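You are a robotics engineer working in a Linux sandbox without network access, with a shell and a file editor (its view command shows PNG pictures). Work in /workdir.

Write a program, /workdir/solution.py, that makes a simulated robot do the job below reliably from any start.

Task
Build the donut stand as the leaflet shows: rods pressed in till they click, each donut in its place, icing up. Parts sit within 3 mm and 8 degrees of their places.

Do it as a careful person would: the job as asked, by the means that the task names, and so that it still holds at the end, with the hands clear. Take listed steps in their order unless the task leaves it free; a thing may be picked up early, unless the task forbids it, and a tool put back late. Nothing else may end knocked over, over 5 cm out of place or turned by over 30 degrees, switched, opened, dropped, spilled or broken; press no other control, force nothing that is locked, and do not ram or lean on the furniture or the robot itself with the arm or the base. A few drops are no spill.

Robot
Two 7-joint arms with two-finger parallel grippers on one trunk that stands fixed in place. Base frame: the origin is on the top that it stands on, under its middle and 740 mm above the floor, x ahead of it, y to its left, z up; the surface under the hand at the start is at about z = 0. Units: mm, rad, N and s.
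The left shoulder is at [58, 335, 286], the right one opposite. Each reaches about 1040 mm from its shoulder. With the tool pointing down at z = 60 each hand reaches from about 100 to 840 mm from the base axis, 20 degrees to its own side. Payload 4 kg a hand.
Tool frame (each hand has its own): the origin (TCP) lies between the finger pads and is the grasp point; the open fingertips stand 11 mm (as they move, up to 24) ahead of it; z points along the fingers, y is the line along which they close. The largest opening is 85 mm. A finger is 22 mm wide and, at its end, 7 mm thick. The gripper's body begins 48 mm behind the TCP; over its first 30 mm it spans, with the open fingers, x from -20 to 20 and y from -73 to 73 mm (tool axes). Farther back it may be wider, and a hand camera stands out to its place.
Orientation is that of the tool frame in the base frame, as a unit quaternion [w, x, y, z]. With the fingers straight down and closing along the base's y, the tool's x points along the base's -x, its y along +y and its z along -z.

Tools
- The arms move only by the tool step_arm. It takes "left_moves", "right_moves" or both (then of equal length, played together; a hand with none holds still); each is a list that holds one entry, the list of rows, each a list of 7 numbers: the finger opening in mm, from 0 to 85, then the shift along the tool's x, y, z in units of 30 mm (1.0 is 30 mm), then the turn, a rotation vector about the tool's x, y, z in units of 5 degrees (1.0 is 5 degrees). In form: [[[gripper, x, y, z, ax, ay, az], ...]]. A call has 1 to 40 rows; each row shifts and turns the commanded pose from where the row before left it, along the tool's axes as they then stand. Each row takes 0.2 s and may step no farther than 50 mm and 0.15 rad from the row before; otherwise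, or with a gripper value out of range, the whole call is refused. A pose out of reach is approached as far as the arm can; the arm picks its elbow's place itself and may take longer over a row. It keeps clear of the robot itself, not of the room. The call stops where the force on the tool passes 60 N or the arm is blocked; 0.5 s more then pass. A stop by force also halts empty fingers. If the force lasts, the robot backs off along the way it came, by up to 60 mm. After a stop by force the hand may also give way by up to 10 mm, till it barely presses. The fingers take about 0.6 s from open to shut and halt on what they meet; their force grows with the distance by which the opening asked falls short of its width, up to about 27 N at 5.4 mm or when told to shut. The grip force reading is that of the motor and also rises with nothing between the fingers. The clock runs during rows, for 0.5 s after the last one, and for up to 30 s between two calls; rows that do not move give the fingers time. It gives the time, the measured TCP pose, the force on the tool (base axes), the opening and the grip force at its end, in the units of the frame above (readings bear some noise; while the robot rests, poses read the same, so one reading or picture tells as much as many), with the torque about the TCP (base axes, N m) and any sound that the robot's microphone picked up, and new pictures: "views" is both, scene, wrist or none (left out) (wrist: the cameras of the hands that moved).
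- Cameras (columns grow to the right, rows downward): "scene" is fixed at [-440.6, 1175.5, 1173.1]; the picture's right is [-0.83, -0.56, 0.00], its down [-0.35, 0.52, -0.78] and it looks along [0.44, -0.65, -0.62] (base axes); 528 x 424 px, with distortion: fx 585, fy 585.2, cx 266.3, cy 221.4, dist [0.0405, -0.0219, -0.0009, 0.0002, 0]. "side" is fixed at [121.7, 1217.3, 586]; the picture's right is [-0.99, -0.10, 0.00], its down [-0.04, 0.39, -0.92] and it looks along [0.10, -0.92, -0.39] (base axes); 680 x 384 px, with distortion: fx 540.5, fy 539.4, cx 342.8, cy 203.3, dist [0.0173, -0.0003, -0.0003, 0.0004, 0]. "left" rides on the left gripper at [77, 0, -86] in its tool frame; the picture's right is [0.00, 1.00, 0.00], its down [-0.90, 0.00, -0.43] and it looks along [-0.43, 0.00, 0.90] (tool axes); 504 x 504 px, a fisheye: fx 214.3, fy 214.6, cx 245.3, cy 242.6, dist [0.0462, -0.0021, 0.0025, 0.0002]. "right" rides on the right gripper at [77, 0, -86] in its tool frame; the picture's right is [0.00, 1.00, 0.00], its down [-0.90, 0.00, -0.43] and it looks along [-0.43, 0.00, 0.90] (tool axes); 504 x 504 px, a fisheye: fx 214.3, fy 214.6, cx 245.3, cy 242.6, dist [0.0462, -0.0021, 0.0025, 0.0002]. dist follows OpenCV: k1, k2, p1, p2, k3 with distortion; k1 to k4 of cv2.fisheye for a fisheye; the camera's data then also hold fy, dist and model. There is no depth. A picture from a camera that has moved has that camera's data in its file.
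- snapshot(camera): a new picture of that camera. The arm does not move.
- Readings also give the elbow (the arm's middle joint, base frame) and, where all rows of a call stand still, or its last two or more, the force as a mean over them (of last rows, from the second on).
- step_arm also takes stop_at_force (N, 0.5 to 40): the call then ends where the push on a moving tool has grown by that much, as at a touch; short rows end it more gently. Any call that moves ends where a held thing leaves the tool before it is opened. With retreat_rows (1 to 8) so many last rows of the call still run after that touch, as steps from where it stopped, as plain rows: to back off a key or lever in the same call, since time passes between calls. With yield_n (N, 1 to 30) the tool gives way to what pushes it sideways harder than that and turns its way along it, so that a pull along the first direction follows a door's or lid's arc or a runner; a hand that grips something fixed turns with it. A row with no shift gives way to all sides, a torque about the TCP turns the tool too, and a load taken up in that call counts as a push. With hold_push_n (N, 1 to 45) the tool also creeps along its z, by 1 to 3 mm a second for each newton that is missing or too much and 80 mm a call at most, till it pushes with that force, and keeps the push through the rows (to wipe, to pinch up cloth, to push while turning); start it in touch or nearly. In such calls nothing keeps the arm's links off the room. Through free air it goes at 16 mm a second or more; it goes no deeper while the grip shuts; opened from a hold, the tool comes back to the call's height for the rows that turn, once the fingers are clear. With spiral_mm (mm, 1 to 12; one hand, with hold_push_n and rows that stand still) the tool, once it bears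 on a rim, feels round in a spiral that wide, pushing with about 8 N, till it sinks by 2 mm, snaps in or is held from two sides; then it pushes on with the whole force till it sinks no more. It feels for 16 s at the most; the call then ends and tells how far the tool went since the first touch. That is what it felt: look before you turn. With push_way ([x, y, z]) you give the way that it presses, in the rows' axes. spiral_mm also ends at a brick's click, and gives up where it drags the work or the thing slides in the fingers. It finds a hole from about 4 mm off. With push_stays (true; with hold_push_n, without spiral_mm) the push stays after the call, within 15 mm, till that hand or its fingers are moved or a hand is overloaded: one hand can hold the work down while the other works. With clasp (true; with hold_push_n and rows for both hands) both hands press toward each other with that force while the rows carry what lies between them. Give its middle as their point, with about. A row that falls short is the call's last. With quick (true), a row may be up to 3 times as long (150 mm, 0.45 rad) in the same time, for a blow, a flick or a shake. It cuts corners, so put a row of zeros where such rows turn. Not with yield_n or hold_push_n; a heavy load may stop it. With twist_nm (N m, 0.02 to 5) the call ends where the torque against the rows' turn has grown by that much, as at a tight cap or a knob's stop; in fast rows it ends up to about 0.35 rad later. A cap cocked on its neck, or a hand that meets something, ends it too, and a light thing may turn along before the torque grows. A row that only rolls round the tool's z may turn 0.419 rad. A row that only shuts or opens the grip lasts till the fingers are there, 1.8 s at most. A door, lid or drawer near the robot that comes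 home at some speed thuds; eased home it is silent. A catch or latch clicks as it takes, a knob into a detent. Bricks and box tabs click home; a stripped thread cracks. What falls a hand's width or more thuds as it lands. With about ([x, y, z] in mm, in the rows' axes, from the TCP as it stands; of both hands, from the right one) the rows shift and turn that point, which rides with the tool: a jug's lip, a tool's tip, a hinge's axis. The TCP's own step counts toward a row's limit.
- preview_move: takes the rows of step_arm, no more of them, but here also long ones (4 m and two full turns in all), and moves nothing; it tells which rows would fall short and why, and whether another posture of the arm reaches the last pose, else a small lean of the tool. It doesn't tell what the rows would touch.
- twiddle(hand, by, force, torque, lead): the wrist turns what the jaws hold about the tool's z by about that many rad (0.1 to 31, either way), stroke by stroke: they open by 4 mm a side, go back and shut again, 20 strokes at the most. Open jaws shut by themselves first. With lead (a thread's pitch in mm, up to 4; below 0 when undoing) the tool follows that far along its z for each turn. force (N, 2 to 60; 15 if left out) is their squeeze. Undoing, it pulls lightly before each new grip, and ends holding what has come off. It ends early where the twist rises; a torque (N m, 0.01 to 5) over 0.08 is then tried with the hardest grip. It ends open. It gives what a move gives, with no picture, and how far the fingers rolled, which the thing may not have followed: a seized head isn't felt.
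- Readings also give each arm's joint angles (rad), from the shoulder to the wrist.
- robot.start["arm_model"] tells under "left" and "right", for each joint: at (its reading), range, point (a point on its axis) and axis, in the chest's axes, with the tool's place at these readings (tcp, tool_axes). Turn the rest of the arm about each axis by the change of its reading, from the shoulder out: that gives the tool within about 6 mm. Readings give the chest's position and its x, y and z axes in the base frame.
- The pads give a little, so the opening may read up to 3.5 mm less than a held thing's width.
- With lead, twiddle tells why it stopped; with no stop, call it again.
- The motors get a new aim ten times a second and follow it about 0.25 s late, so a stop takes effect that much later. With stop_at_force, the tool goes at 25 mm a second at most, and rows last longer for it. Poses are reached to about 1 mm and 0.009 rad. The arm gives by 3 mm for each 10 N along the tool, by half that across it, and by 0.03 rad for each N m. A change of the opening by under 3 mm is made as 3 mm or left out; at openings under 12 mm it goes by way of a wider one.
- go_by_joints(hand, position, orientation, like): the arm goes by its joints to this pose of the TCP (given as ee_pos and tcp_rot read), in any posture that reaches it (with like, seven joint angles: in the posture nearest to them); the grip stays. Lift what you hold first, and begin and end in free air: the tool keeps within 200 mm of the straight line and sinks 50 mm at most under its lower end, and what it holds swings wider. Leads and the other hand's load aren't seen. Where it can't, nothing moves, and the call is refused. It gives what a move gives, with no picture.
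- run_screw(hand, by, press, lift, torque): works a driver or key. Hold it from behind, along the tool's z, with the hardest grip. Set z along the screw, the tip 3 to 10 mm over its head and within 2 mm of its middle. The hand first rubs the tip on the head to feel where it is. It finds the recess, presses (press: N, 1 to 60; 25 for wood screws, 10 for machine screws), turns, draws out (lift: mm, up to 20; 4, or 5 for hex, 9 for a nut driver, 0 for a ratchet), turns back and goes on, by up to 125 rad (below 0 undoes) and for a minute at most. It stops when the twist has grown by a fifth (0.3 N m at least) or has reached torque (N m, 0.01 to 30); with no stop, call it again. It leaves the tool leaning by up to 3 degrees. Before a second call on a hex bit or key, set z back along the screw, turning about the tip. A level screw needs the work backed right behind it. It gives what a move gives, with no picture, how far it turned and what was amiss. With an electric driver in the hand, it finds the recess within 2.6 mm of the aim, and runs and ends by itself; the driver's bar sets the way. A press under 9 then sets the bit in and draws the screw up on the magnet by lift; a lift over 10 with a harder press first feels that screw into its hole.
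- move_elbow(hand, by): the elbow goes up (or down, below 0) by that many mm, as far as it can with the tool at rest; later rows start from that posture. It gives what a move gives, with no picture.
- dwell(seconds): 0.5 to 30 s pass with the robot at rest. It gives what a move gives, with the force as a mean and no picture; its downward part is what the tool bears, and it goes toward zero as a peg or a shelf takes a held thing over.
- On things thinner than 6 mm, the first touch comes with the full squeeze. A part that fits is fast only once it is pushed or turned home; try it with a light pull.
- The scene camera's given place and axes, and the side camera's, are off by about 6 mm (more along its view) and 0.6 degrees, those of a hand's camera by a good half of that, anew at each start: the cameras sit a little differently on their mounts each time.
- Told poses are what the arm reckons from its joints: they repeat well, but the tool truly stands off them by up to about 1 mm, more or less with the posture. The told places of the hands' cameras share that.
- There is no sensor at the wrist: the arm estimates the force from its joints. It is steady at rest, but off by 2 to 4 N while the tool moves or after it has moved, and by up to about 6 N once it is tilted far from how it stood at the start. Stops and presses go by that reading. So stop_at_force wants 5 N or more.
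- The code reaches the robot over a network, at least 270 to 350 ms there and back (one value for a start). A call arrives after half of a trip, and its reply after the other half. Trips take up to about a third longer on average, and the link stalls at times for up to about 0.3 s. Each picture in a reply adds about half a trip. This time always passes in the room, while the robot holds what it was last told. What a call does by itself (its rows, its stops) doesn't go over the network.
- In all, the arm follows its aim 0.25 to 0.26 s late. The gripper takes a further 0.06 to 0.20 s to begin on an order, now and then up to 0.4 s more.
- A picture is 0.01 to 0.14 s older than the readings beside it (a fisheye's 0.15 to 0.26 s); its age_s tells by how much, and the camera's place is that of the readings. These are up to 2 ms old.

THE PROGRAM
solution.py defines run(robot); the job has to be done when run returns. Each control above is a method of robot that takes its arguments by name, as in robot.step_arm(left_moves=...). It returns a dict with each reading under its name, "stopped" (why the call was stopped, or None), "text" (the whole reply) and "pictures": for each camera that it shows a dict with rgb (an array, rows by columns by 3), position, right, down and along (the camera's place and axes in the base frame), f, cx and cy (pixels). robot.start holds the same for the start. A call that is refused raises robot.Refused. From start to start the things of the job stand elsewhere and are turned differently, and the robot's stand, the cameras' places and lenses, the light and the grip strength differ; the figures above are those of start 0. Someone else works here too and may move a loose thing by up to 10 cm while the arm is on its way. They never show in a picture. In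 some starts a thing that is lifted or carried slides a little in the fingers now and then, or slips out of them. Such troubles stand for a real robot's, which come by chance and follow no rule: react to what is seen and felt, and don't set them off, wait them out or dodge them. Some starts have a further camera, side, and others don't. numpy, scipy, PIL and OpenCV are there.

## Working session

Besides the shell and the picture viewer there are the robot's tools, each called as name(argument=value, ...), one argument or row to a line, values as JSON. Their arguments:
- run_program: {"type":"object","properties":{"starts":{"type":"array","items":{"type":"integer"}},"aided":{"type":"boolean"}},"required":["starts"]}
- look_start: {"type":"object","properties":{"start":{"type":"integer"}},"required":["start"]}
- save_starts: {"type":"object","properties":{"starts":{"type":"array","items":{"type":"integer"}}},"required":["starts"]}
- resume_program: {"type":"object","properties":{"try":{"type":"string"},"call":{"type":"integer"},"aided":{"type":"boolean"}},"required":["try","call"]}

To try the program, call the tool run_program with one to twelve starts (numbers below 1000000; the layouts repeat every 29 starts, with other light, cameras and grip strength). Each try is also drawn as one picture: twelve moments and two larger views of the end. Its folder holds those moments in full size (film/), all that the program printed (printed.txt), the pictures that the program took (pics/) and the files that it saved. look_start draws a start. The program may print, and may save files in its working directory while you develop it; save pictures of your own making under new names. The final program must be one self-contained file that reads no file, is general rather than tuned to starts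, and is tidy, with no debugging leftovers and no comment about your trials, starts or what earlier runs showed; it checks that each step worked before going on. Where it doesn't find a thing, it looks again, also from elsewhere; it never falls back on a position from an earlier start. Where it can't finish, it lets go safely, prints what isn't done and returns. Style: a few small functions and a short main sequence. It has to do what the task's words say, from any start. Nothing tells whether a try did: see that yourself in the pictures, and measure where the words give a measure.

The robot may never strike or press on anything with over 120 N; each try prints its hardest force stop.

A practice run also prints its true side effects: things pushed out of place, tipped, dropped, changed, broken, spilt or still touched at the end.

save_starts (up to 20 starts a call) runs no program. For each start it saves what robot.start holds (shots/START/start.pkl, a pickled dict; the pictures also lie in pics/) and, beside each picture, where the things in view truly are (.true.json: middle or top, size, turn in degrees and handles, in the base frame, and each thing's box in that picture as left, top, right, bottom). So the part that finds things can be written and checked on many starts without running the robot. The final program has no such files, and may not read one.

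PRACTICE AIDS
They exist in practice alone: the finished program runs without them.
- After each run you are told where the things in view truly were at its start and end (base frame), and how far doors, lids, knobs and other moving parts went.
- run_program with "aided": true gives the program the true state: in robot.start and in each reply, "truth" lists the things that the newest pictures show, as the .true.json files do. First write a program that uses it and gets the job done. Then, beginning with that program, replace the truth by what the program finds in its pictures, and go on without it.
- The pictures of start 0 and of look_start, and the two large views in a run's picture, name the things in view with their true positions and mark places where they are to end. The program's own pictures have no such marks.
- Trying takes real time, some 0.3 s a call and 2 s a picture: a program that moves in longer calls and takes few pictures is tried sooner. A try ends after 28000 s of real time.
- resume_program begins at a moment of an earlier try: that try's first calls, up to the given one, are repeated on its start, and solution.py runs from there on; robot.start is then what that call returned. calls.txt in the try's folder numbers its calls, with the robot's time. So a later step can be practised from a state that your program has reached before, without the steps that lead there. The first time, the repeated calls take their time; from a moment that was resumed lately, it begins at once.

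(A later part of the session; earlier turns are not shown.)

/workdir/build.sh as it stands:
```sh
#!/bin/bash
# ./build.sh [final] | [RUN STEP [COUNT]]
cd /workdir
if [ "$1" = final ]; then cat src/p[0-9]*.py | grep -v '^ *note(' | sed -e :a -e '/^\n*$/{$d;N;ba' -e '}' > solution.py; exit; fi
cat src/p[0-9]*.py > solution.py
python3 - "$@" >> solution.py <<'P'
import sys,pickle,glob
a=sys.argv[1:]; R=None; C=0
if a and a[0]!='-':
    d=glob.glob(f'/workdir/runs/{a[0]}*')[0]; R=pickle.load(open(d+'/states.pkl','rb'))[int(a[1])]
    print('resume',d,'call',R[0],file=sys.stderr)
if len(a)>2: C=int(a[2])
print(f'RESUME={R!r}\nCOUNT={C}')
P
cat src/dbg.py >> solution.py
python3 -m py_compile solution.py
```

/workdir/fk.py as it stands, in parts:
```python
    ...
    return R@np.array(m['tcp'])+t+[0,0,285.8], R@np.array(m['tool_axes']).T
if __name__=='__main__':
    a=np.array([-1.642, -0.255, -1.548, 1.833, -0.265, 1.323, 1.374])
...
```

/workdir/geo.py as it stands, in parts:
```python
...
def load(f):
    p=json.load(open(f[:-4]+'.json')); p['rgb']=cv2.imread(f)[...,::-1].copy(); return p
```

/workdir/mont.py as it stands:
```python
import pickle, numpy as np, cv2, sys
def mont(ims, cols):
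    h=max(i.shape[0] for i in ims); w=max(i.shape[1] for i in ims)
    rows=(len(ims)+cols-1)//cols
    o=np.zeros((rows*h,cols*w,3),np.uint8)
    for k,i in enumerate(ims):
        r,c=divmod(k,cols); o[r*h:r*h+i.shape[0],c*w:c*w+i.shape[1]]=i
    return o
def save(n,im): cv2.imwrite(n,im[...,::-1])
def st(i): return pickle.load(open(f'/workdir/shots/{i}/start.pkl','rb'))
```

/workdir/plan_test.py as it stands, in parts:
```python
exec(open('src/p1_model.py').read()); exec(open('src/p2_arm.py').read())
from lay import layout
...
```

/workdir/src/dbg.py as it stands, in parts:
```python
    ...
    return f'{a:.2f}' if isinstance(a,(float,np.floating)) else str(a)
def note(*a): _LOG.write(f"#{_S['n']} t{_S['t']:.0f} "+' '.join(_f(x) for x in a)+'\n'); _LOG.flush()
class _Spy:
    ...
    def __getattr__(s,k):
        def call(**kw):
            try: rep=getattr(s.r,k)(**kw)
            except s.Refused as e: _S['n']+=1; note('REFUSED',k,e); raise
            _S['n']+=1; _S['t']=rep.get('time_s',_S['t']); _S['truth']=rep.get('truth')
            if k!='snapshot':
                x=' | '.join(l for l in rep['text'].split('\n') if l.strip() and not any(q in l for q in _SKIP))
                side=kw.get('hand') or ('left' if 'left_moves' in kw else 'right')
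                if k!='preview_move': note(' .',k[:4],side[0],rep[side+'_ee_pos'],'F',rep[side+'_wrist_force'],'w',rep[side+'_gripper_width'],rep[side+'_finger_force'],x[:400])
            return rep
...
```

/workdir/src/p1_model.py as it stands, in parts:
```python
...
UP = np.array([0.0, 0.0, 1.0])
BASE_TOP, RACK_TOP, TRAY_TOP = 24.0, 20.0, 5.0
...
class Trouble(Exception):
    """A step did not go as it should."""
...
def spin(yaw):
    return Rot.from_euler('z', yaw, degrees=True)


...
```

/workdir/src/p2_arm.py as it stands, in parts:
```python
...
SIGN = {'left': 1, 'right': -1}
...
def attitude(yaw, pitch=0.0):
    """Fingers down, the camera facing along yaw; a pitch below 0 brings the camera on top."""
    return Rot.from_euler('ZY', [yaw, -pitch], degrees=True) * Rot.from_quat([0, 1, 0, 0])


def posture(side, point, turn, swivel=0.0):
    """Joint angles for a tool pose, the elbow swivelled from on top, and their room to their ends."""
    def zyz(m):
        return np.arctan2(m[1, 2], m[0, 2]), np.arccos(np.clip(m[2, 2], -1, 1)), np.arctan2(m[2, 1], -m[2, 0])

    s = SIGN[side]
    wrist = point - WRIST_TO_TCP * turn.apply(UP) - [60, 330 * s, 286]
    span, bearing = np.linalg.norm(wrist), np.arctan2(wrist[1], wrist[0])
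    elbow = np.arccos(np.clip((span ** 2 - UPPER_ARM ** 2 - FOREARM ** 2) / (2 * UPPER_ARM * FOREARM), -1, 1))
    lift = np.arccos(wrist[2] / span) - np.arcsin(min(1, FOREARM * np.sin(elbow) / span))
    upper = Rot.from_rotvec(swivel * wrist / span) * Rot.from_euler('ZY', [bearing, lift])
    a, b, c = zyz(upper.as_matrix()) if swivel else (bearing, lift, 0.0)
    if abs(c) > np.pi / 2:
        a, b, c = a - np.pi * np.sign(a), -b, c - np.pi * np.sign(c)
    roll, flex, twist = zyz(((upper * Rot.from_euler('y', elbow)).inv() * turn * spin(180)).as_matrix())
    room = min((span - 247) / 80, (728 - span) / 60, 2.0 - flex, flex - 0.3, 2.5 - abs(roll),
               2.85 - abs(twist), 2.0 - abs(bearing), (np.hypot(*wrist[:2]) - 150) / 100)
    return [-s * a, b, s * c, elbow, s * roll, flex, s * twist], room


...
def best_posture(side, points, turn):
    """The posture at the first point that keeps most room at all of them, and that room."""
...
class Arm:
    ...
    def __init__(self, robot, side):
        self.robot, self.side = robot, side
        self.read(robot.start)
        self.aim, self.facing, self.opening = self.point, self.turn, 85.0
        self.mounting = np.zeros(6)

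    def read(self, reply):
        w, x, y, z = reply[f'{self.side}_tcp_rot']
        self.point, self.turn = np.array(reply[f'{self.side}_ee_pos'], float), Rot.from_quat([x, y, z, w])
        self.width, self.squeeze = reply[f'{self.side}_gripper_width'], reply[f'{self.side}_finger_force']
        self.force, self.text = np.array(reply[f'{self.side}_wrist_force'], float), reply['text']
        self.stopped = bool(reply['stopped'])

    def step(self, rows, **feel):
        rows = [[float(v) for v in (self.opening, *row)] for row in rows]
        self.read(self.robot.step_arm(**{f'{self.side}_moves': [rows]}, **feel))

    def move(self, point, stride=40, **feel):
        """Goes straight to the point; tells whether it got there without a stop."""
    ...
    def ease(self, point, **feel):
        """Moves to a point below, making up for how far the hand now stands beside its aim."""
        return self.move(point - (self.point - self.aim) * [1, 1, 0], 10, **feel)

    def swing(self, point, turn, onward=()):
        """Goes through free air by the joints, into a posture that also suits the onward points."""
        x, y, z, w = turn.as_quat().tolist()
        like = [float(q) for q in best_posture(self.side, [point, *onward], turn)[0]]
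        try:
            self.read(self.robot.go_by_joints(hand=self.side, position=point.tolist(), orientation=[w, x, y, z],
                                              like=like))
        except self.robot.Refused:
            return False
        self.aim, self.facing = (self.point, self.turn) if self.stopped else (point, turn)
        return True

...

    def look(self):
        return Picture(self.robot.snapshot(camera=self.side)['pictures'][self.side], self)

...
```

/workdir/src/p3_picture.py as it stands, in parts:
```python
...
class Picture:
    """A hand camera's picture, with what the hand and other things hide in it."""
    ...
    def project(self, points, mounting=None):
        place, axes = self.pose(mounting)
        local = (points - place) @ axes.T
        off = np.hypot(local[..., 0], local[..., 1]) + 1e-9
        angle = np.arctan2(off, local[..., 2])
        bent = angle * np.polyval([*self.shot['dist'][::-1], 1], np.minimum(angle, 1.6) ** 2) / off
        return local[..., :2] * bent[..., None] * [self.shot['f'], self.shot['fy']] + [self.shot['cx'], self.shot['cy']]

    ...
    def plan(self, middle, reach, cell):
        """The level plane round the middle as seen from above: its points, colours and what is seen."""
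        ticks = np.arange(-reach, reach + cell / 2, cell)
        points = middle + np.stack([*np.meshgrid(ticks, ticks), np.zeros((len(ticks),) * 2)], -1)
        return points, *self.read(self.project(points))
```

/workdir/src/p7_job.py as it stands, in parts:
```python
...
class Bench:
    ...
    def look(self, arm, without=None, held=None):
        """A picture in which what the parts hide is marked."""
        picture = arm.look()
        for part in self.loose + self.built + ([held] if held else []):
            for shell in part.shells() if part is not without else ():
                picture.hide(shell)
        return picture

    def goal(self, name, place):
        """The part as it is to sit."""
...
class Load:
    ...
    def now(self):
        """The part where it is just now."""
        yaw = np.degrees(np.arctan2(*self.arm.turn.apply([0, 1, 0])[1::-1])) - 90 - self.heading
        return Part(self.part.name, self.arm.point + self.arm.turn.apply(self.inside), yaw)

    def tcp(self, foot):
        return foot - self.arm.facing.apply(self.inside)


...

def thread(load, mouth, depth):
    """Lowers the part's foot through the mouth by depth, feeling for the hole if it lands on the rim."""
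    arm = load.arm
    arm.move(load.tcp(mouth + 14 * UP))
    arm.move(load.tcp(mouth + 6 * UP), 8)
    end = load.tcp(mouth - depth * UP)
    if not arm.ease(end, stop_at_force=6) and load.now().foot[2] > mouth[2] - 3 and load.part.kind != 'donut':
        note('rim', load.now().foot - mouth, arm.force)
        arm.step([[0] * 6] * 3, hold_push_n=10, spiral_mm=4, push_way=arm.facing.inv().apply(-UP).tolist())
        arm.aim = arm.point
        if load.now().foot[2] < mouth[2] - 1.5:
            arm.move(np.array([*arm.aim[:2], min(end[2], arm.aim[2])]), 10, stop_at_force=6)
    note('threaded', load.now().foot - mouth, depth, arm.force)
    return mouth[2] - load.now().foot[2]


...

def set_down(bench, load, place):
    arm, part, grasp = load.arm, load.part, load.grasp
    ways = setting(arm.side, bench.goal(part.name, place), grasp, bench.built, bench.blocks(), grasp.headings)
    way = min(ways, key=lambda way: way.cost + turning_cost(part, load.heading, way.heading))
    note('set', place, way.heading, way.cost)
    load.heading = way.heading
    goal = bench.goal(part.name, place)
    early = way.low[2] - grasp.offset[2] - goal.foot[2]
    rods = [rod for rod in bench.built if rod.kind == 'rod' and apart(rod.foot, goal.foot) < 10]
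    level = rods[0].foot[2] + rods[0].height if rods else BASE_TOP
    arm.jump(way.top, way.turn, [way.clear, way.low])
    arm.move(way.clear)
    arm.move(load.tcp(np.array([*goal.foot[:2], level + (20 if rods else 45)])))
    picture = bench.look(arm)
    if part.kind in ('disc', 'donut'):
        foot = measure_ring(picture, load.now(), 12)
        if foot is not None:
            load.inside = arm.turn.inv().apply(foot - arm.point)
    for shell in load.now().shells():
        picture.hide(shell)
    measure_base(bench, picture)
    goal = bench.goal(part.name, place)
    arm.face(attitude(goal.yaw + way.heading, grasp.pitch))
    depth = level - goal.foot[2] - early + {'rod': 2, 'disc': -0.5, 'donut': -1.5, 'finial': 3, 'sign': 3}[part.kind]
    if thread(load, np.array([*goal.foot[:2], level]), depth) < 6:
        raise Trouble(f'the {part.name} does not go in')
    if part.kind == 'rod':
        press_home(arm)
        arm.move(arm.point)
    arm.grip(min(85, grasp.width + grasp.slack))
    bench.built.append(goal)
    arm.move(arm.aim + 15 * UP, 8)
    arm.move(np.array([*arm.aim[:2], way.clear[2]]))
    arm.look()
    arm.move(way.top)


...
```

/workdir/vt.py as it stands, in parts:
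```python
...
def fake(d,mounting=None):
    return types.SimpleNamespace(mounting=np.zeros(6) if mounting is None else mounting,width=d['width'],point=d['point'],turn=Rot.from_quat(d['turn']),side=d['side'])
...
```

```bash
cd /workdir && cat vt.py | head -50; python3 - <<'E'
exec(open('/workdir/vt.py').read().split("if __name__")[0])
import pickle
from mont import *
ims=[]
for run in ('012_start0','011_start33','011_start37'):
    import glob
    g=glob.glob(f'/workdir/runs/*{run[3:]}/data.pkl')[0]
    d=pickle.load(open(g,'rb'))
    p=fake(d[1],np.zeros(6)) if isinstance(d,list) else None
    pts,rgb,seen=p.plan(np.array([500.,-200,0]),450,2.0)
    im=np.clip(rgb,0,255).astype(np.uint8).copy()
    for x in range(100,1000,100):
        c=int((x-50)/2); cv2.line(im,(c,0),(c,20),(255,255,0)); cv2.putText(im,str(x),(c,30),0,0.35,(255,255,0))
    ims.append(im)
save('/workdir/v/a.png',mont(ims,3))
E
```

```text
import glob,pickle,types,time
for _f in sorted(glob.glob('/workdir/src/p[1-5]_*.py')): exec(open(_f).read())
from mont import mont,save,st
def fake(d,mounting=None):
    return types.SimpleNamespace(mounting=np.zeros(6) if mounting is None else mounting,width=d['width'],point=d['point'],turn=Rot.from_quat(d['turn']),side=d['side'])
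def sets(pat='runs/01[01]_start*/data.pkl'):
    for f in sorted(glob.glob(pat)):
        D=pickle.load(open(f,'rb')); T={}
        for d in D:
            for t in d['truth'] or []: T[(t['name'],tuple(t['centre']))]=t
        yield f.split('/')[1],D,list(T.values())
def startsets():
    import lay
    for i in range(29):
        s=st(i); D=[]
        for side in SIGN:
            w,x,y,z=s[side+'_tcp_rot']; D.append(dict(tag='start',side=side,pic=s['pictures'][side],point=np.array(s[side+'_ee_pos']),turn=[x,y,z,w],width=85))
        yield i,D,lay.truth(i)Traceback (most recent call last):
  File "<stdin>", line 10, in <module>
AttributeError: 'types.SimpleNamespace' object has no attribute 'plan'
```

```bash
cd /workdir && cat >> vt.py <<'E'

def pic(d,cal=True): return Picture(d['pic'],fake(d,d.get('mounting') if cal else None))
def data(run): return pickle.load(open(glob.glob(f'/workdir/runs/{run}*/data.pkl')[0],'rb'))
E
python3 - <<'E'
exec(open('/workdir/vt.py').read())
ims=[]
for run in ('012','01[01]_start33','01[01]_start37'):
    p=pic(data(run)[1])
    pts,rgb,seen=p.plan(np.array([500.,-200,0]),450,2.0)
    im=np.clip(rgb,0,255).astype(np.uint8).copy()
    for x in range(100,1000,100):
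        c=int((x-50)/2); cv2.line(im,(c,0),(c,20),(255,255,0)); cv2.putText(im,str(x),(c,30),0,0.35,(255,255,0))
    ims.append(im)
save('/workdir/v/a.png',mont(ims,3))
E
```

```text
(no output)
```

View /workdir/v/a.png

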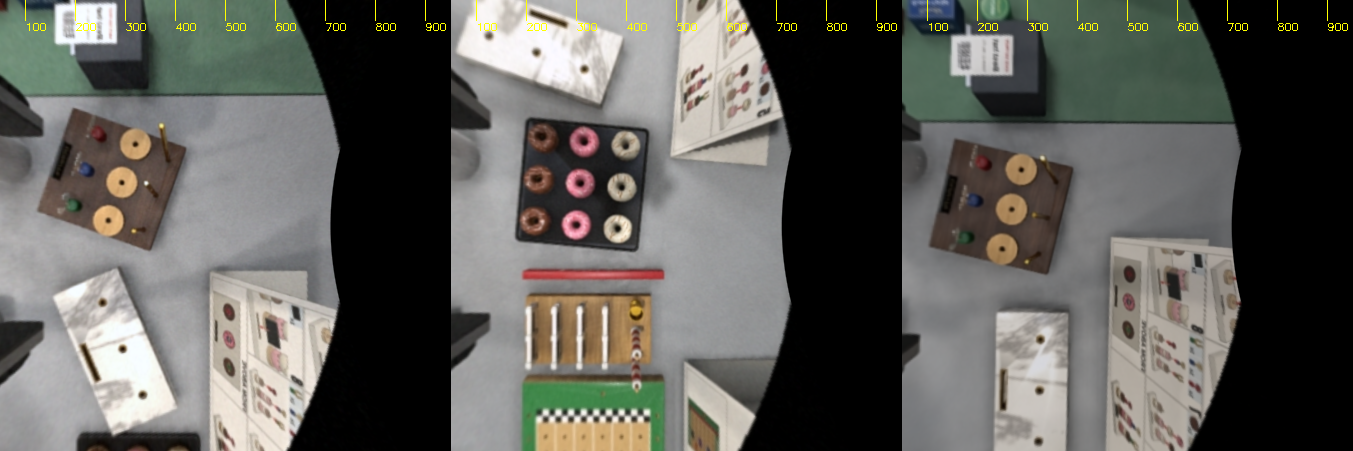

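```bash
cd /workdir && python3 - <<'E'
s=open('src/p2_arm.py').read()
a=s.index("    def swing(self"); b=s.index("    def look(self)")
s=s[:a]+'''    def swing(self, point, turn, onward=(), choosy=True):
        """Goes through free air by the joints, into a posture that also suits the onward points."""
        x, y, z, w = turn.as_quat().tolist()
        wish = {'like': [float(q) for q in best_posture(self.side, [point, *onward], turn)[0]]} if choosy else {}
        try:
            self.read(self.robot.go_by_joints(hand=self.side, position=point.tolist(), orientation=[w, x, y, z], **wish))
        except self.robot.Refused:
            return False
        self.aim, self.facing = (self.point, self.turn) if self.stopped else (point, turn)
        return True

    def glide(self, point, turn, onward=()):
        """Goes straight through free air, turning whichever way round keeps all in reach."""
        short = (heading_of(turn) - heading_of(self.facing) + 180) % 360 - 180
        for yaw in (short, short - np.copysign(360, short)):
            lean = ((spin(yaw) * self.facing).inv() * turn).as_rotvec(degrees=True)
            count = int(max(np.linalg.norm(point - self.aim) / 45, (abs(yaw) + np.linalg.norm(lean)) / 8)) + 1
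            poses = [(self.aim + s * (point - self.aim), spin(s * yaw) * self.facing * Rot.from_rotvec(s * lean, True))
                     for s in np.linspace(0, 1, count + 1)] + [(p, turn) for p in onward]
            rows = [[*r.inv().apply(q - p) / 30, *(r.inv() * t).as_rotvec(True) / 5]
                    for (p, r), (q, t) in zip(poses, poses[1:])]
            if len(rows) <= 40 and 'every row is in reach' in self.robot.preview_move(**self.moves(rows))['text']:
                self.step(rows[:count])
                self.aim, self.facing = (self.point, self.turn) if self.stopped else (point, turn)
                return True
        return False

    def jump(self, point, turn, onward=()):
        """Gets to a pose through free air, if need be by way of one high in front of the shoulder."""
        def reaches(*pose):
            return self.swing(*pose) or self.glide(*pose) or self.swing(*pose, choosy=False)

        front = np.array([420.0, 280.0 * SIGN[self.side], 380.0]), attitude(180), ()
        if not (reaches(point, turn, onward) or reaches(*front) and reaches(point, turn, onward)):
            raise Trouble(f'the {self.side} arm finds no way to {point.round()}')

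'''+s[b:]
s=s.replace('''    def step(self, rows, **feel):
        rows = [[float(v) for v in (self.opening, *row)] for row in rows]
        self.read(self.robot.step_arm(**{f'{self.side}_moves': [rows]}, **feel))
''','''    def moves(self, rows):
        return {f'{self.side}_moves': [[[float(v) for v in (self.opening, *row)] for row in rows]]}

    def step(self, rows, **feel):
        self.read(self.robot.step_arm(**self.moves(rows), **feel))
''')
s=s.replace('''def posture(side''','''def heading_of(turn):
    x, y, _ = turn.apply([0, 1, 0])
    return np.degrees(np.arctan2(-x, y))


def posture(side''',1)
open('src/p2_arm.py','w').write(s)
s=open('src/p7_job.py').read()
s=s.replace("""        yaw = np.degrees(np.arctan2(*self.arm.turn.apply([0, 1, 0])[1::-1])) - 90 - self.heading
""","""        yaw = heading_of(self.arm.turn) - self.heading
""")
open('src/p7_job.py','w').write(s)
s=open('src/dbg.py').read()
s=s.replace("""if k!='preview_move': note(' .',k[:4],side[0],rep[side+'_ee_pos'],'F',rep[side+'_wrist_force'],'w',rep[side+'_gripper_width'],rep[side+'_finger_force'],x[:400])""",
"""if k!='preview_move': note(' .',k[:4],side[0],_r(rep[side+'_ee_pos']),'F',_r(rep[side+'_wrist_force']),'w',rep[side+'_gripper_width'],rep[side+'_finger_force'],_r(rep[side+'_joint angles']) if k[0]=='g' else '',x[:400])
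                else: note(' . preview',x[:200])""")
s=s.replace("def note(","def _r(v): return ' '.join(f'{x:.1f}' for x in v)\ndef note(")
open('src/dbg.py','w').write(s)
E
./build.sh 014 0 6
```

```text
resume /workdir/runs/014_start0 call 52
```

resume_program(
  try="014_start0",
  call=52,
  aided=true,
)

```text
start 0: the program ran to its end; ended at 275 s after 56 calls; force stops 0; side effects: ds rod1 is still touched; picture: runs/016_start0/film.png
truly, at the start (base frame, mm): marble base middle [279.0, 38.0, 12.0], turned -113.0 degrees; oak disc middle [269.0, -210.0, 26.0], turned -70.0 degrees; strawberry ring donut middle [320.0, 414.0, 18.0], turned -129.0 degrees; vanilla ring donut middle [399.0, 414.0, 18.0], turned -82.0 degrees; chocolate ring donut middle [241.0, 414.0, 18.0], turned -35.0 degrees; horseshoe finial middle [205.0, -238.0, 52.0], turned -70.0 degrees; oak disc middle [294.0, -281.0, 26.0], turned -70.0 degrees; chocolate ring donut middle [241.0, 335.0, 18.0], turned 153.0 degrees; strawberry ring donut middle [320.0, 335.0, 18.0], turned -160.0 degrees; vanilla ring donut middle [399.0, 335.0, 18.0], turned -113.0 degrees; strawberry ring donut middle [320.0, 256.0, 18.0], turned -66.0 degrees; trophy finial middle [228.0, -304.0, 51.0], turned -70.0 degrees; oak disc middle [319.0, -351.0, 26.0], turned -70.0 degrees; vanilla ring donut middle [399.0, 256.0, 18.0], turned 122.0 degrees; chocolate ring donut middle [241.0, 256.0, 18.0], turned 169.0 degrees; rose finial middle [252.0, -370.0, 51.0], turned -70.0 degrees
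truly, at the end (base frame, mm): marble base middle [279.0, 38.0, 12.0], turned -113.0 degrees; oak disc middle [269.0, -210.0, 26.0], turned -70.0 degrees; strawberry ring donut middle [320.0, 414.0, 18.0], turned -129.0 degrees; vanilla ring donut middle [399.0, 414.0, 18.0], turned -82.0 degrees; chocolate ring donut middle [241.0, 414.0, 18.0], turned -35.0 degrees; horseshoe finial middle [205.0, -238.0, 52.0], turned -70.0 degrees; oak disc middle [294.0, -281.0, 26.0], turned -70.0 degrees; chocolate ring donut middle [241.0, 335.0, 18.0], turned 153.0 degrees; strawberry ring donut middle [320.0, 335.0, 18.0], turned -160.0 degrees; vanilla ring donut middle [399.0, 335.0, 18.0], turned -113.0 degrees; strawberry ring donut middle [320.0, 256.0, 18.0], turned -66.0 degrees; trophy finial middle [228.0, -304.0, 51.0], turned -70.0 degrees; oak disc middle [319.0, -351.0, 26.0], turned -70.0 degrees; vanilla ring donut middle [399.0, 256.0, 18.0], turned 122.0 degrees; chocolate ring donut middle [241.0, 256.0, 18.0], turned 169.0 degrees; rose finial middle [252.0, -370.0, 51.0], turned -70.0 degrees
Not finished: the long rod does not go in
```

```bash
cd /workdir; L=$(ls -d runs/* | tail -1); grep -v ' \. step\|picture' $L/log.txt | cut -c1-220; tail -n 5 $L/log.txt | cut -c1-300
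```

```text
#52 t0 STEP 0 medium rod left
#52 t0 take medium rod right 0 8 320 0.69
#54 t193  . go_b r 357.8 -259.5 303.4 F -0.7 0.0 -0.4 w 24.40 0.00 -1.7 -0.3 -1.5 1.8 -0.3 1.3 1.4 
#57 t195 rack [-4.66 -0.61 1.55 -0.74] 1.00
#62 t203 grip 8.00 26.50 [0.05 0.09 0.60]
#65 t208 set left 20 0.34
#66 t208 REFUSED go_by_joints it found no way there; nothing moved
#67 t208  . preview every row is in reach
#71 t215 base [0.04 -0.15 -0.07 -0.38] 0.99
#75 t220 rim [0.18 -0.21 -0.80] [0.10 -0.30 2.60]
#77 t224 threaded [0.52 0.88 -15.50] 18.00 [-1.30 -2.30 6.60]
#79 t227 pressed [330.80 117.90 90.00] [-2.30 -5.50 12.50]
#85 t235 STEP 1 long rod middle
#85 t235 take long rod right 0 8 20 0.40
#87 t246  . go_b r 376.2 -324.7 328.8 F -0.1 -2.2 1.3 w 23.60 0.10 1.8 -0.3 1.4 1.8 0.3 1.4 1.9 
#90 t249 rack [1.36 -0.09 0.08 -0.26] 1.00
#95 t257 grip 8.00 27.20 [0.00 0.03 -0.40]
#98 t262 set middle 0 0.37
#99 t262 REFUSED go_by_joints it found no way there; nothing moved
#100 t262  . preview every row is in reach
#104 t269 base [-0.46 0.08 0.00 -0.26] 0.99
#108 t275 threaded [0.96 1.11 -4.40] 18.00 [-1.30 0.10 2.20]
#105 t271  . step r 292.8 31.3 177.5 F -0.8 0.2 0.5 w 7.60 27.20  
#106 t272  . step r 292.6 32.4 148.3 F 0.1 -0.4 5.5 w 7.60 26.40  
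#107 t273  . step r 293.5 33.2 145.1 F -0.9 0.2 14.9 w 7.60 26.70  
#108 t275  . step r 292.5 31.7 128.2 F -1.3 0.1 2.2 w 7.60 27.00  stopped in row 3 (right hand): the force on the tool changed by as much as was asked; the commanded pose now lies on the row's line, as far along as the tool got
#108 t275 threaded [0.96 1.11 -4.40] 18.00 [-1.30 0.10 2.20]
```

```bash
cd /workdir && L=$(ls -d runs/* | tail -1); sed -n '/^#68/,/^#85/p;/^#100/,$p' $L/log.txt | cut -c1-330
```

```text
#68 t212  . step r 330.4 117.9 303.5 F -0.2 -1.5 1.1 w 7.60 27.10  
#69 t214  . step r 330.4 119.6 232.1 F 0.3 -1.3 1.1 w 7.60 27.10  
#70 t215  . step r 330.8 119.3 152.4 F -0.9 -1.5 1.2 w 7.60 27.00  
#71 t215 picture 1
#71 t215 base [0.04 -0.15 -0.07 -0.38] 0.99
#72 t217  . step r 330.5 119.2 152.7 F -1.0 -1.4 1.1 w 7.60 27.20  
#73 t218  . step r 330.8 118.7 122.2 F -0.6 -1.9 -1.4 w 7.60 26.40  
#74 t219  . step r 330.6 118.8 113.8 F -0.3 -1.0 0.0 w 7.60 26.80  
#75 t220  . step r 330.3 118.3 106.8 F 0.1 -0.3 2.6 w 7.60 26.90  stopped in row 2 (right hand): the force on the tool changed by as much as was asked; the commanded pose now lies on the row's line, as far along as the tool got
#75 t220 rim [0.18 -0.21 -0.80] [0.10 -0.30 2.60]
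#76 t223  . step r 330.9 118.8 92.2 F -0.3 -1.7 1.7 w 7.60 26.90  the right tool went since the first touch: [0.0, 0.0, -13.7] | stopped in row 3 (right hand): it sank and bears again, or is held from two sides; the commanded pose is now the measured one
#77 t224  . step r 331.1 118.9 92.1 F -1.3 -2.3 6.6 w 7.60 27.30  
#77 t224 threaded [0.52 0.88 -15.50] 18.00 [-1.30 -2.30 6.60]
#78 t226  . step r 331.3 119.1 92.0 F -1.9 -2.7 10.1 w 7.60 27.00  
#79 t227  . step r 330.8 117.9 90.0 F -2.3 -5.5 12.5 w 7.60 26.50  heard: snap
#79 t227 pressed [330.80 117.90 90.00] [-2.30 -5.50 12.50]
#80 t228  . step r 330.8 117.9 90.0 F -0.1 -1.5 1.8 w 7.60 26.60  
#81 t229  . step r 330.8 117.9 89.9 F 0.2 -0.7 1.3 w 23.60 0.00  
#82 t231  . step r 330.6 117.8 103.8 F -0.7 -1.3 0.1 w 23.60 0.00  
#83 t233  . step r 330.1 116.5 232.2 F 0.0 -2.1 -0.4 w 23.60 0.10  
#84 t233 picture 2
#85 t235  . step r 329.3 117.0 302.3 F -0.4 0.7 0.0 w 23.60 0.00  
#100 t262  . preview every row is in reach
#101 t266  . step r 292.2 31.5 328.6 F -0.9 -1.7 0.6 w 7.60 26.70  
#102 t267  . step r 292.8 31.4 283.6 F -0.1 -0.3 -0.4 w 7.60 27.10  
#103 t269  . step r 292.8 31.3 177.5 F -0.8 0.2 0.4 w 7.60 26.80  
#104 t269 picture 4
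#104 t269 base [-0.46 0.08 0.00 -0.26] 0.99
#105 t271  . step r 292.8 31.3 177.5 F -0.8 0.2 0.5 w 7.60 27.20  
#106 t272  . step r 292.6 32.4 148.3 F 0.1 -0.4 5.5 w 7.60 26.40  
#107 t273  . step r 293.5 33.2 145.1 F -0.9 0.2 14.9 w 7.60 26.70  
#108 t275  . step r 292.5 31.7 128.2 F -1.3 0.1 2.2 w 7.60 27.00  stopped in row 3 (right hand): the force on the tool changed by as much as was asked; the commanded pose now lies on the row's line, as far along as the tool got
#108 t275 threaded [0.96 1.11 -4.40] 18.00 [-1.30 0.10 2.20]
```

```bash
cd /workdir && python3 - <<'E'
exec(open('/workdir/vt.py').read())
D=data('016'); ims=[]
for k,L in ((1,126),(4,152)):
    d=D[k]; p=pic(d); S=3
    im=cv2.resize(d['pic']['rgb'],None,fx=S,fy=S,interpolation=cv2.INTER_CUBIC)
    im=(255*(im/255.)**0.7).astype(np.uint8)
    R=Rot.from_quat(d['turn'])
    for z in (-43,-33,-23,0,L-43,L-33,L-23):
        u=(p.project(d['point']+R.apply([0,0,z]))+0.5)*S-0.5
        cv2.line(im,(int(u[0]+25),int(u[1])),(int(u[0]+50),int(u[1])),(0,255,0)); cv2.putText(im,str(z),(int(u[0]+52),int(u[1])+4),0,0.4,(0,255,0))
    ims.append(im[190*S:430*S,170*S:330*S])
save('v/a.png',mont(ims,2))
E
```

```text
(no output)
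```

View /workdir/v/a.png

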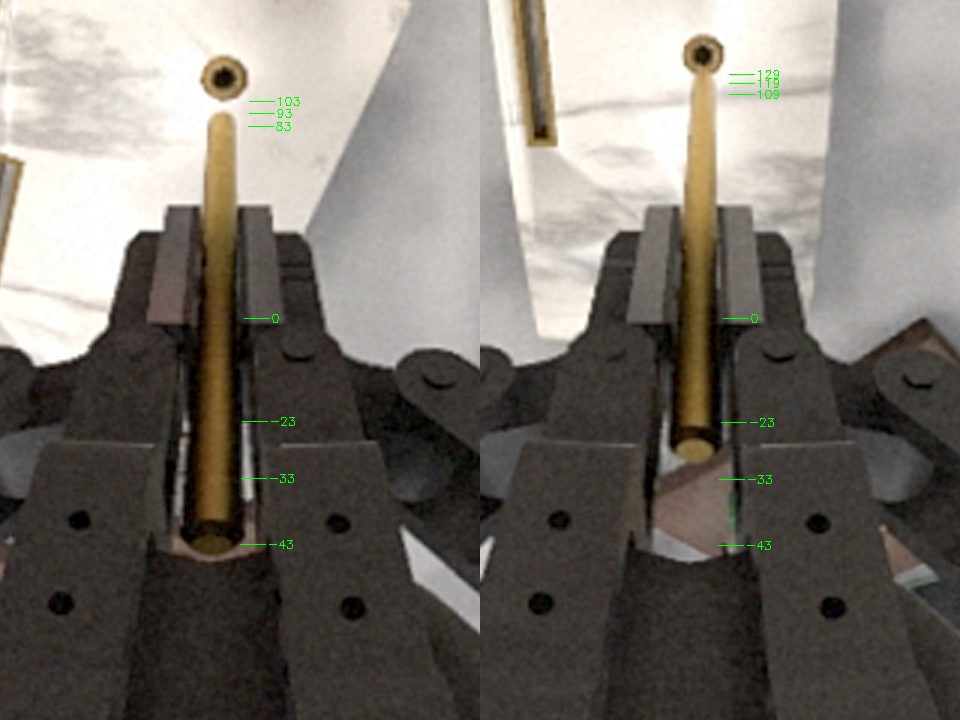

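```bash
cd /workdir && python3 - <<'E'
s=open('src/p7_job.py').read()
a=s.index("def thread(load"); b=s.index("def set_down(")
s=s[:a]+'''def feel_for_hole(arm):
    arm.step([[0] * 6] * 3, hold_push_n=10, spiral_mm=4, push_way=arm.facing.inv().apply(-UP).tolist())
    arm.aim = arm.point


def thread(load, mouth, depth):
    """Lowers the part's foot through the mouth by depth, feeling for the hole if it lands on the rim."""
    arm = load.arm
    arm.move(load.tcp(mouth + 24 * UP))
    end = load.tcp(mouth - depth * UP)
    if not arm.ease(end, stop_at_force=6) and load.now().foot[2] > mouth[2] - 6 and load.part.kind != 'donut':
        note('rim', load.now().foot - mouth, arm.force)
        feel_for_hole(arm)
        arm.move(np.array([*arm.aim[:2], min(end[2], arm.aim[2])]), 10, stop_at_force=6)
    note('threaded', load.now().foot - mouth, depth, arm.force)
    return mouth[2] - load.now().foot[2]


def press_home(arm, rod):
    """Presses a rod down till it clicks; it slides up in the fingers till the palm bears on it."""
    searches = 0
    while 'snap' not in arm.text:
        foot = arm.point[2] + 48 - rod.height
        if arm.force[2] > 25 and foot > BASE_TOP - 6 and searches < 2:
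            arm.move(arm.point + 2 * UP)
            feel_for_hole(arm)
            searches += 1
        elif arm.force[2] > 55 or foot < 0:
            raise Trouble('the rod did not click')
        else:
            arm.move(arm.aim - 3 * UP)
    note('pressed', arm.point, arm.force)


'''+s[b:]
s=s.replace("""    if thread(load, np.array([*goal.foot[:2], level]), depth) < 6:
        raise Trouble(f'the {part.name} does not go in')
    if part.kind == 'rod':
        press_home(arm)
        arm.move(arm.point)
""","""    sunk = thread(load, np.array([*goal.foot[:2], level]), depth)
    if part.kind == 'rod':
        press_home(arm, part)
        arm.move(arm.point)
    elif sunk < 6:
        raise Trouble(f'the {part.name} does not go in')
""")
s=s.replace("level + (20 if rods else 45)","level + (35 if rods else 55)")
open('src/p7_job.py','w').write(s)
E
./build.sh 016 1 8
```

```text
resume /workdir/runs/016_start0 call 85
```

```bash
cd /workdir && sed -n '1,2p;83,87p' runs/016_start0/calls.txt; tail -1 runs/016_start0/calls.txt; cat > lg.sh <<'E'
#!/bin/bash
# short log of the last (or given) run
cd /workdir; L=$(ls -d runs/${1:-*}* | tail -1); echo $L
grep -v ' \. step\|picture\| \. go_b\| \. preview every' $L/log.txt | cut -c1-${2:-200}; grep 'heard' $L/log.txt | grep -v snap | cut -c1-200; tail -n 3 $L/log.txt | cut -c1-300; cat $L/printed.txt
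E
chmod +x lg.sh
```

```text
1 1.1 s step_arm
2 9.2 s go_by_joints
83 233.2 s snapshot
84 234.7 s step_arm
85 236.7 s step_arm
86 246.4 s go_by_joints
87 247.7 s step_arm
106 274.7 s step_arm
```

```bash
cd /workdir && sed -n '64,69p' runs/016_start0/calls.txt; python3 - <<'E'
s=open('/workdir/build.sh').read()
s=s.replace("""    print('resume',d,'call',R[0],file=sys.stderr)""","""    L=open(d+'/log.txt').read().split('\\n'); T=[l.split()[1] for l in L if l.startswith(f'#{R[0]} ')][0]
    print('resume',d,'log call',R[0],T,[l for l in open(d+'/calls.txt').read().split('\\n') if l and abs(float(l.split()[1])-float(T[1:]))<0.6],file=sys.stderr)""")
open('/workdir/build.sh','w').write(s)
E
./build.sh 016 1 8
```

```text
64 206.7 s step_arm
65 207.9 s step_arm
66 208.7 s preview_move
67 212.1 s step_arm
68 214.1 s step_arm
69 215.3 s step_armresume /workdir/runs/016_start0 log call 85 t235 ['84 234.7 s step_arm']
```

resume_program(
  try="016_start0",
  call=84,
  aided=true,
)

```text
start 0: the program ran to its end; ended at 304 s after 40 calls; force stops 0; side effects: ds rod1 is still touched; picture: runs/017_start0/film.png
truly, at the start (base frame, mm): marble base middle [279.0, 38.0, 12.0], turned -113.0 degrees; oak disc middle [269.0, -210.0, 26.0], turned -70.0 degrees; strawberry ring donut middle [320.0, 414.0, 18.0], turned -129.0 degrees; vanilla ring donut middle [399.0, 414.0, 18.0], turned -82.0 degrees; chocolate ring donut middle [241.0, 414.0, 18.0], turned -35.0 degrees; horseshoe finial middle [205.0, -238.0, 52.0], turned -70.0 degrees; oak disc middle [294.0, -281.0, 26.0], turned -70.0 degrees; chocolate ring donut middle [241.0, 335.0, 18.0], turned 153.0 degrees; strawberry ring donut middle [320.0, 335.0, 18.0], turned -160.0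 degrees; vanilla ring donut middle [399.0, 335.0, 18.0], turned -113.0 degrees; strawberry ring donut middle [320.0, 256.0, 18.0], turned -66.0 degrees; trophy finial middle [228.0, -304.0, 51.0], turned -70.0 degrees; oak disc middle [319.0, -351.0, 26.0], turned -70.0 degrees; vanilla ring donut middle [399.0, 256.0, 18.0], turned 122.0 degrees; chocolate ring donut middle [241.0, 256.0, 18.0], turned 169.0 degrees; rose finial middle [252.0, -370.0, 51.0], turned -70.0 degrees
truly, at the end (base frame, mm): marble base middle [279.0, 38.0, 12.0], turned -113.0 degrees; oak disc middle [269.0, -210.0, 26.0], turned -70.0 degrees; strawberry ring donut middle [320.0, 414.0, 18.0], turned -129.0 degrees; vanilla ring donut middle [399.0, 414.0, 18.0], turned -82.0 degrees; chocolate ring donut middle [241.0, 414.0, 18.0], turned -35.0 degrees; horseshoe finial middle [205.0, -238.0, 52.0], turned -70.0 degrees; oak disc middle [294.0, -281.0, 26.0], turned -70.0 degrees; chocolate ring donut middle [241.0, 335.0, 18.0], turned 153.0 degrees; strawberry ring donut middle [320.0, 335.0, 18.0], turned -160.0 degrees; vanilla ring donut middle [399.0, 335.0, 18.0], turned -113.0 degrees; strawberry ring donut middle [320.0, 256.0, 18.0], turned -66.0 degrees; trophy finial middle [228.0, -304.0, 51.0], turned -70.0 degrees; oak disc middle [319.0, -351.0, 26.0], turned -70.0 degrees; vanilla ring donut middle [399.0, 256.0, 18.0], turned 122.0 degrees; chocolate ring donut middle [241.0, 256.0, 18.0], turned 169.0 degrees; rose finial middle [252.0, -370.0, 51.0], turned -70.0 degrees
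Not finished: the rod did not click
```

```bash
cd /workdir; ./lg.sh
```

```text
runs/017_start0
#85 t0 STEP 1 long rod middle
#85 t0 take long rod right 0 8 20 0.40
#90 t253 rack [0.93 0.30 0.09 -0.45] 1.00
#95 t261 grip 8.00 26.50 [0.22 -0.08 0.00]
#98 t265 set middle 0 0.37
#99 t265 REFUSED go_by_joints it found no way there; nothing moved
#104 t273 base [-0.17 0.40 -0.02 0.08] 0.98
#107 t278 rim [1.51 0.90 2.00] [1.40 0.90 -1.00]
#109 t287 threaded [0.94 0.89 1.30] 18.00 [-2.00 -0.60 2.10]
#123 t301  . step r 294.7 34.7 112.3 F -6.4 -6.4 47.9 w 7.60 26.40  
#124 t302  . step r 294.7 34.7 112.3 F -7.6 -7.8 53.6 w 7.60 26.50  
#125 t303  . step r 294.7 34.8 112.2 F -9.2 -10.0 59.0 w 7.60 26.70  
Not finished: the rod did not click
```

```bash
cd /workdir && sed -n '/^#102/,$p' runs/017_start0/log.txt | cut -c1-400
```

```text
#102 t272  . step r 292.6 31.8 284.6 F -0.4 -1.9 0.3 w 7.60 26.80  
#103 t273  . step r 292.9 31.6 187.6 F -1.6 -2.4 0.4 w 7.60 26.90  
#104 t273 picture 1
#104 t273 base [-0.17 0.40 -0.02 0.08] 0.98
#105 t274  . step r 292.6 31.6 188.1 F -1.8 -1.9 0.3 w 7.60 26.60  
#106 t276  . step r 293.0 31.7 156.4 F 0.6 -0.8 1.4 w 7.60 26.90  
#107 t278  . step r 293.6 32.4 135.0 F 1.4 0.9 -1.0 w 7.60 26.80  heard: snap | stopped in row 4 (right hand): the force on the tool changed by as much as was asked; the commanded pose now lies on the row's line, as far along as the tool got
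#107 t278 rim [1.51 0.90 2.00] [1.40 0.90 -1.00]
#108 t285  . step r 293.9 33.3 134.4 F -2.2 -0.7 2.0 w 7.60 27.10  the right tool went since the first touch: [0.3, 0.6, -0.4] | stopped in row 3 (right hand): it sank and bears again, or is held from two sides; the commanded pose is now the measured one
#109 t287  . step r 294.0 33.3 134.3 F -2.0 -0.6 2.1 w 7.60 26.90  stopped in row 1 (right hand): the force on the tool changed by as much as was asked; the commanded pose now lies on the row's line, as far along as the tool got
#109 t287 threaded [0.94 0.89 1.30] 18.00 [-2.00 -0.60 2.10]
#110 t288  . step r 294.0 33.3 134.3 F -3.1 -1.6 8.8 w 7.60 26.80  
#111 t289  . step r 294.0 33.3 134.3 F -4.4 -3.0 15.5 w 7.60 26.80  
#112 t290  . step r 294.2 33.9 131.8 F -3.7 -2.7 15.1 w 7.60 27.00  
#113 t291  . step r 294.2 34.0 129.1 F -1.9 -0.9 16.9 w 7.60 26.70  
#114 t292  . step r 294.4 34.1 126.7 F -2.2 -1.3 16.2 w 7.60 26.50  
#115 t293  . step r 294.5 34.6 123.0 F -1.4 -2.5 15.9 w 7.60 26.80  
#116 t294  . step r 294.7 34.3 120.5 F -2.1 -2.0 16.4 w 7.60 26.60  
#117 t295  . step r 294.6 34.6 118.6 F -1.0 -1.6 18.9 w 7.60 26.90  
#118 t296  . step r 294.7 34.7 114.4 F -0.6 -0.3 17.2 w 7.60 26.20  
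#119 t297  . step r 294.6 34.5 112.6 F -0.7 -1.0 19.6 w 7.60 26.90  
#120 t298  . step r 294.6 34.6 112.6 F -1.9 -2.3 26.3 w 7.60 27.20  
#121 t299  . step r 294.6 34.6 112.5 F -3.2 -3.7 33.1 w 7.60 27.00  
#122 t300  . step r 294.6 34.6 112.4 F -4.3 -4.8 39.5 w 7.60 26.30  
#123 t301  . step r 294.7 34.7 112.3 F -6.4 -6.4 47.9 w 7.60 26.40  
#124 t302  . step r 294.7 34.7 112.3 F -7.6 -7.8 53.6 w 7.60 26.50  
#125 t303  . step r 294.7 34.8 112.2 F -9.2 -10.0 59.0 w 7.60 26.70  
```

```bash
cd /workdir && python3 - <<'E'
s=open('src/p2_arm.py').read()
s=s.replace("""        self.robot, self.side = robot, side
        self.read""","""        self.robot, self.side, self.clicks = robot, side, 0
        self.read""")
s=s.replace("""        self.stopped = bool(reply['stopped'])
""","""        self.stopped = bool(reply['stopped'])
        self.clicks += any(line.startswith('heard') and 'snap' in line for line in self.text.splitlines())
""")
open('src/p2_arm.py','w').write(s)
s=open('src/p7_job.py').read()
s=s.replace("while 'snap' not in arm.text:","while not arm.clicks:")
s=s.replace("""    arm.move(load.tcp(mouth + 24 * UP))
""","""    arm.move(load.tcp(mouth + 24 * UP))
    arm.clicks = 0
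""")
s=s.replace("load.now().foot[2] > mouth[2] - 6 and load.part.kind != 'donut':","load.now().foot[2] > mouth[2] - 6 and load.part.kind != 'donut' and not arm.clicks:")
open('src/p7_job.py','w').write(s)
E
./build.sh 016 1 8
```

```text
resume /workdir/runs/016_start0 log call 85 t235 ['84 234.7 s step_arm']
```

resume_program(
  try="016_start0",
  call=84,
  aided=true,
)

```text
start 0: the program ran to its end; ended at 630 s after 197 calls; force stops 0; side effects: ds vanilla2 is still touched; picture: runs/018_start0/film.png
truly, at the start (base frame, mm): marble base middle [279.0, 38.0, 12.0], turned -113.0 degrees; oak disc middle [269.0, -210.0, 26.0], turned -70.0 degrees; strawberry ring donut middle [320.0, 414.0, 18.0], turned -129.0 degrees; vanilla ring donut middle [399.0, 414.0, 18.0], turned -82.0 degrees; chocolate ring donut middle [241.0, 414.0, 18.0], turned -35.0 degrees; horseshoe finial middle [205.0, -238.0, 52.0], turned -70.0 degrees; oak disc middle [294.0, -281.0, 26.0], turned -70.0 degrees; chocolate ring donut middle [241.0, 335.0, 18.0], turned 153.0 degrees; strawberry ring donut middle [320.0, 335.0, 18.0], turned -160.0 degrees; vanilla ring donut middle [399.0, 335.0, 18.0], turned -113.0 degrees; strawberry ring donut middle [320.0, 256.0, 18.0], turned -66.0 degrees; trophy finial middle [228.0, -304.0, 51.0], turned -70.0 degrees; oak disc middle [319.0, -351.0, 26.0], turned -70.0 degrees; vanilla ring donut middle [399.0, 256.0, 18.0], turned 122.0 degrees; chocolate ring donut middle [241.0, 256.0, 18.0], turned 169.0 degrees; rose finial middle [252.0, -370.0, 51.0], turned -70.0 degrees
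truly, at the end (base frame, mm): marble base middle [279.0, 38.0, 12.0], turned -113.0 degrees; oak disc middle [331.0, 119.0, 30.0], turned -177.0 degrees; strawberry ring donut middle [320.0, 414.0, 18.0], turned -129.0 degrees; vanilla ring donut middle [399.0, 414.0, 18.0], turned -82.0 degrees; chocolate ring donut middle [241.0, 414.0, 18.0], turned -35.0 degrees; horseshoe finial middle [205.0, -238.0, 52.0], turned -70.0 degrees; oak disc middle [256.0, -55.0, 30.0], turned -148.0 degrees; chocolate ring donut middle [241.0, 335.0, 18.0], turned 153.0 degrees; strawberry ring donut middle [320.0, 335.0, 18.0], turned -160.0 degrees; vanilla ring donut middle [399.0, 335.0, 18.0], turned -113.0 degrees; strawberry ring donut middle [331.0, 118.0, 48.0], turned -97.0 degrees; trophy finial middle [228.0, -304.0, 51.0], turned -70.0 degrees; oak disc middle [294.0, 31.0, 30.0], turned -69.0 degrees; vanilla ring donut middle [254.0, -56.0, 156.0], turned 48.0 degrees; chocolate ring donut middle [292.0, 32.0, 48.0], turned -142.0 degrees; rose finial middle [252.0, -370.0, 51.0], turned -70.0 degrees
Not finished: the base is not where it was
```

```bash
cd /workdir; ./lg.sh
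```

```text
runs/018_start0
#85 t0 STEP 1 long rod middle
#85 t0 take long rod right 0 8 20 0.40
#90 t253 rack [0.97 0.13 0.10 -0.01] 1.00
#95 t261 grip 8.00 27.00 [-0.23 0.08 -0.30]
#98 t265 set middle 0 0.37
#99 t265 REFUSED go_by_joints it found no way there; nothing moved
#104 t273 base [-0.21 0.40 -0.01 -0.17] 0.98
#107 t278 threaded [1.26 0.47 -15.70] 18.00 [2.40 -1.70 -0.20]
#107 t278 pressed [293.40 32.50 117.00] [2.40 -1.70 -0.20]
#113 t286 STEP 2 short rod right
#113 t286 take short rod right 0 8 80 0.68
#118 t298 rack [-0.84 0.38 0.02 -0.47] 1.00
#123 t306 grip 8.00 26.70 [0.72 -0.86 0.40]
#126 t311 set right 40 0.53
#130 t323 base [0.78 -0.15 -0.02 -0.29] 0.97
#133 t328 rim [0.24 -0.11 0.30] [-1.50 -0.60 2.50]
#135 t336 threaded [-0.42 2.74 -16.09] 18.00 [-0.90 1.00 3.80]
#135 t336 pressed [255.30 -54.10 65.30] [-0.90 1.00 3.80]
#141 t344 STEP 3 disc left
#141 t344 take disc right -36 56 80 0.62
#146 t358 ring 0.86 [0.00 1.50 0.00] [-0.89 0.15 5.04] 0.96
#150 t365 grip 53.20 26.30 [-0.01 -0.32 0.07]
#153 t370 set left 80 0.69
#154 t370 REFUSED go_by_joints it found no way there; nothing moved
#155 t370  . preview right hand would fall short: row 10, 11, 12, 13, 14, 15, 16, 17 (row 10: joint 6, 7 at its end (1 is at the shoulder); short by 21.0 mm and 0.122 rad; another posture of the arm r
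#160 t385 ring 0.81 [1.50 -1.50 0.00] [0.87 -0.82 4.28] 0.86
#160 t385 base [-0.86 0.36 0.06 -0.48] 1.00
#163 t394 threaded [-1.01 0.17 -109.61] 109.50 [-0.30 -2.20 2.40]
#168 t401 STEP 4 disc middle
#168 t401 take disc right -28 56 320 0.60
#173 t412 ring 0.89 [0.00 0.00 0.00] [-0.01 -0.49 2.24] 0.90
#177 t418 grip 53.20 26.30 [-0.25 0.36 0.41]
#180 t423 set middle 80 1.34
#184 t431 ring 0.72 [1.50 0.00 0.00] [1.28 -1.08 1.06] 0.89
#184 t431 base [-0.07 -0.07 0.00 -0.15] 0.99
#187 t440 threaded [0.21 -0.78 -132.39] 132.00 [0.40 -1.00 1.50]
#192 t447 STEP 5 disc right
#192 t447 take disc right -36 56 60 0.53
#197 t465 ring 0.88 [-1.50 0.00 0.00] [-1.82 -1.46 5.31] 0.98
#201 t472 grip 55.60 27.00 [0.04 1.00 0.27]
#204 t477 set right 100 0.71
#205 t477 REFUSED go_by_joints it found no way there; nothing moved
#210 t483 ring 0.84 [1.50 0.00 0.00] [-0.10 0.42 4.76] 0.86
#210 t483 base [0.24 0.44 -0.01 0.41] 0.99
#213 t491 threaded [-0.32 0.58 -83.51] 83.50 [1.40 -3.00 1.30]
#218 t497 STEP 6 strawberry left
#218 t497 take strawberry right -36 54 340 0.96
#223 t518 ring 0.46 [-4.50 0.00 0.00] [-3.14 -0.67 0.21] 0.58
#227 t525 grip 49.60 1.60 [-0.29 -0.17 0.36]
#230 t530 set left 60 0.97
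#234 t536 base [-0.36 -0.38 0.03 -0.30] 0.98
#237 t544 threaded [-0.59 -0.17 -97.99] 97.50 [-1.30 -0.20 1.80]
#242 t551 STEP 7 chocolate middle
#242 t551 take chocolate right -36 54 280 0.51
#247 t560 ring 0.36 [0.00 -3.00 0.00] [-0.06 -2.35 3.20] 0.62
#251 t567 grip 48.00 1.60 [0.17 -0.28 0.26]
#254 t572 set middle 80 1.12
#258 t581 base [-0.34 -0.14 -0.01 -0.48] 0.99
#261 t590 threaded [-0.15 -0.20 -123.00] 123.50 [0.00 -1.00 1.50]
#266 t597 STEP 8 vanilla right
#266 t597 take vanilla right -36 54 180 0.90
#271 t613 ring 0.71 [-3.00 -1.50 0.00] [-2.92 -1.30 5.18] 0.85
#275 t619 grip 49.60 1.30 [0.67 -0.20 0.46]
#278 t624 set right 220 0.99
#282 t630 base [0.34 -0.34 -0.04 -0.17] 0.13
#281 t630  . step r 252.5 -51.2 170.7 F 1.5 -0.4 -1.6 w 49.60 1.40  
#282 t630 picture 22
#282 t630 base [0.34 -0.34 -0.04 -0.17] 0.13
Not finished: the base is not where it was
```

```bash
cd /workdir && grep 'picture' runs/018_start0/log.txt | tr '\n' ' '; python3 - <<'E'
exec(open('/workdir/vt.py').read())
D=data('018')
save('v/a.png',mont([D[k]['pic']['rgb'] for k in (6,7,15,16,19,22)],3))
E
```

```text
#90 t253 picture 0 #104 t273 picture 1 #112 t284 picture 2 #118 t298 picture 3 #130 t323 picture 4 #140 t342 picture 5 #146 t358 picture 6 #160 t385 picture 7 #167 t399 picture 8 #173 t412 picture 9 #184 t431 picture 10 #191 t445 picture 11 #197 t465 picture 12 #210 t483 picture 13 #217 t495 picture 14 #223 t518 picture 15 #234 t536 picture 16 #241 t549 picture 17 #247 t560 picture 18 #258 t581 picture 19 #265 t595 picture 20 #271 t613 picture 21 #282 t630 picture 22 
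```

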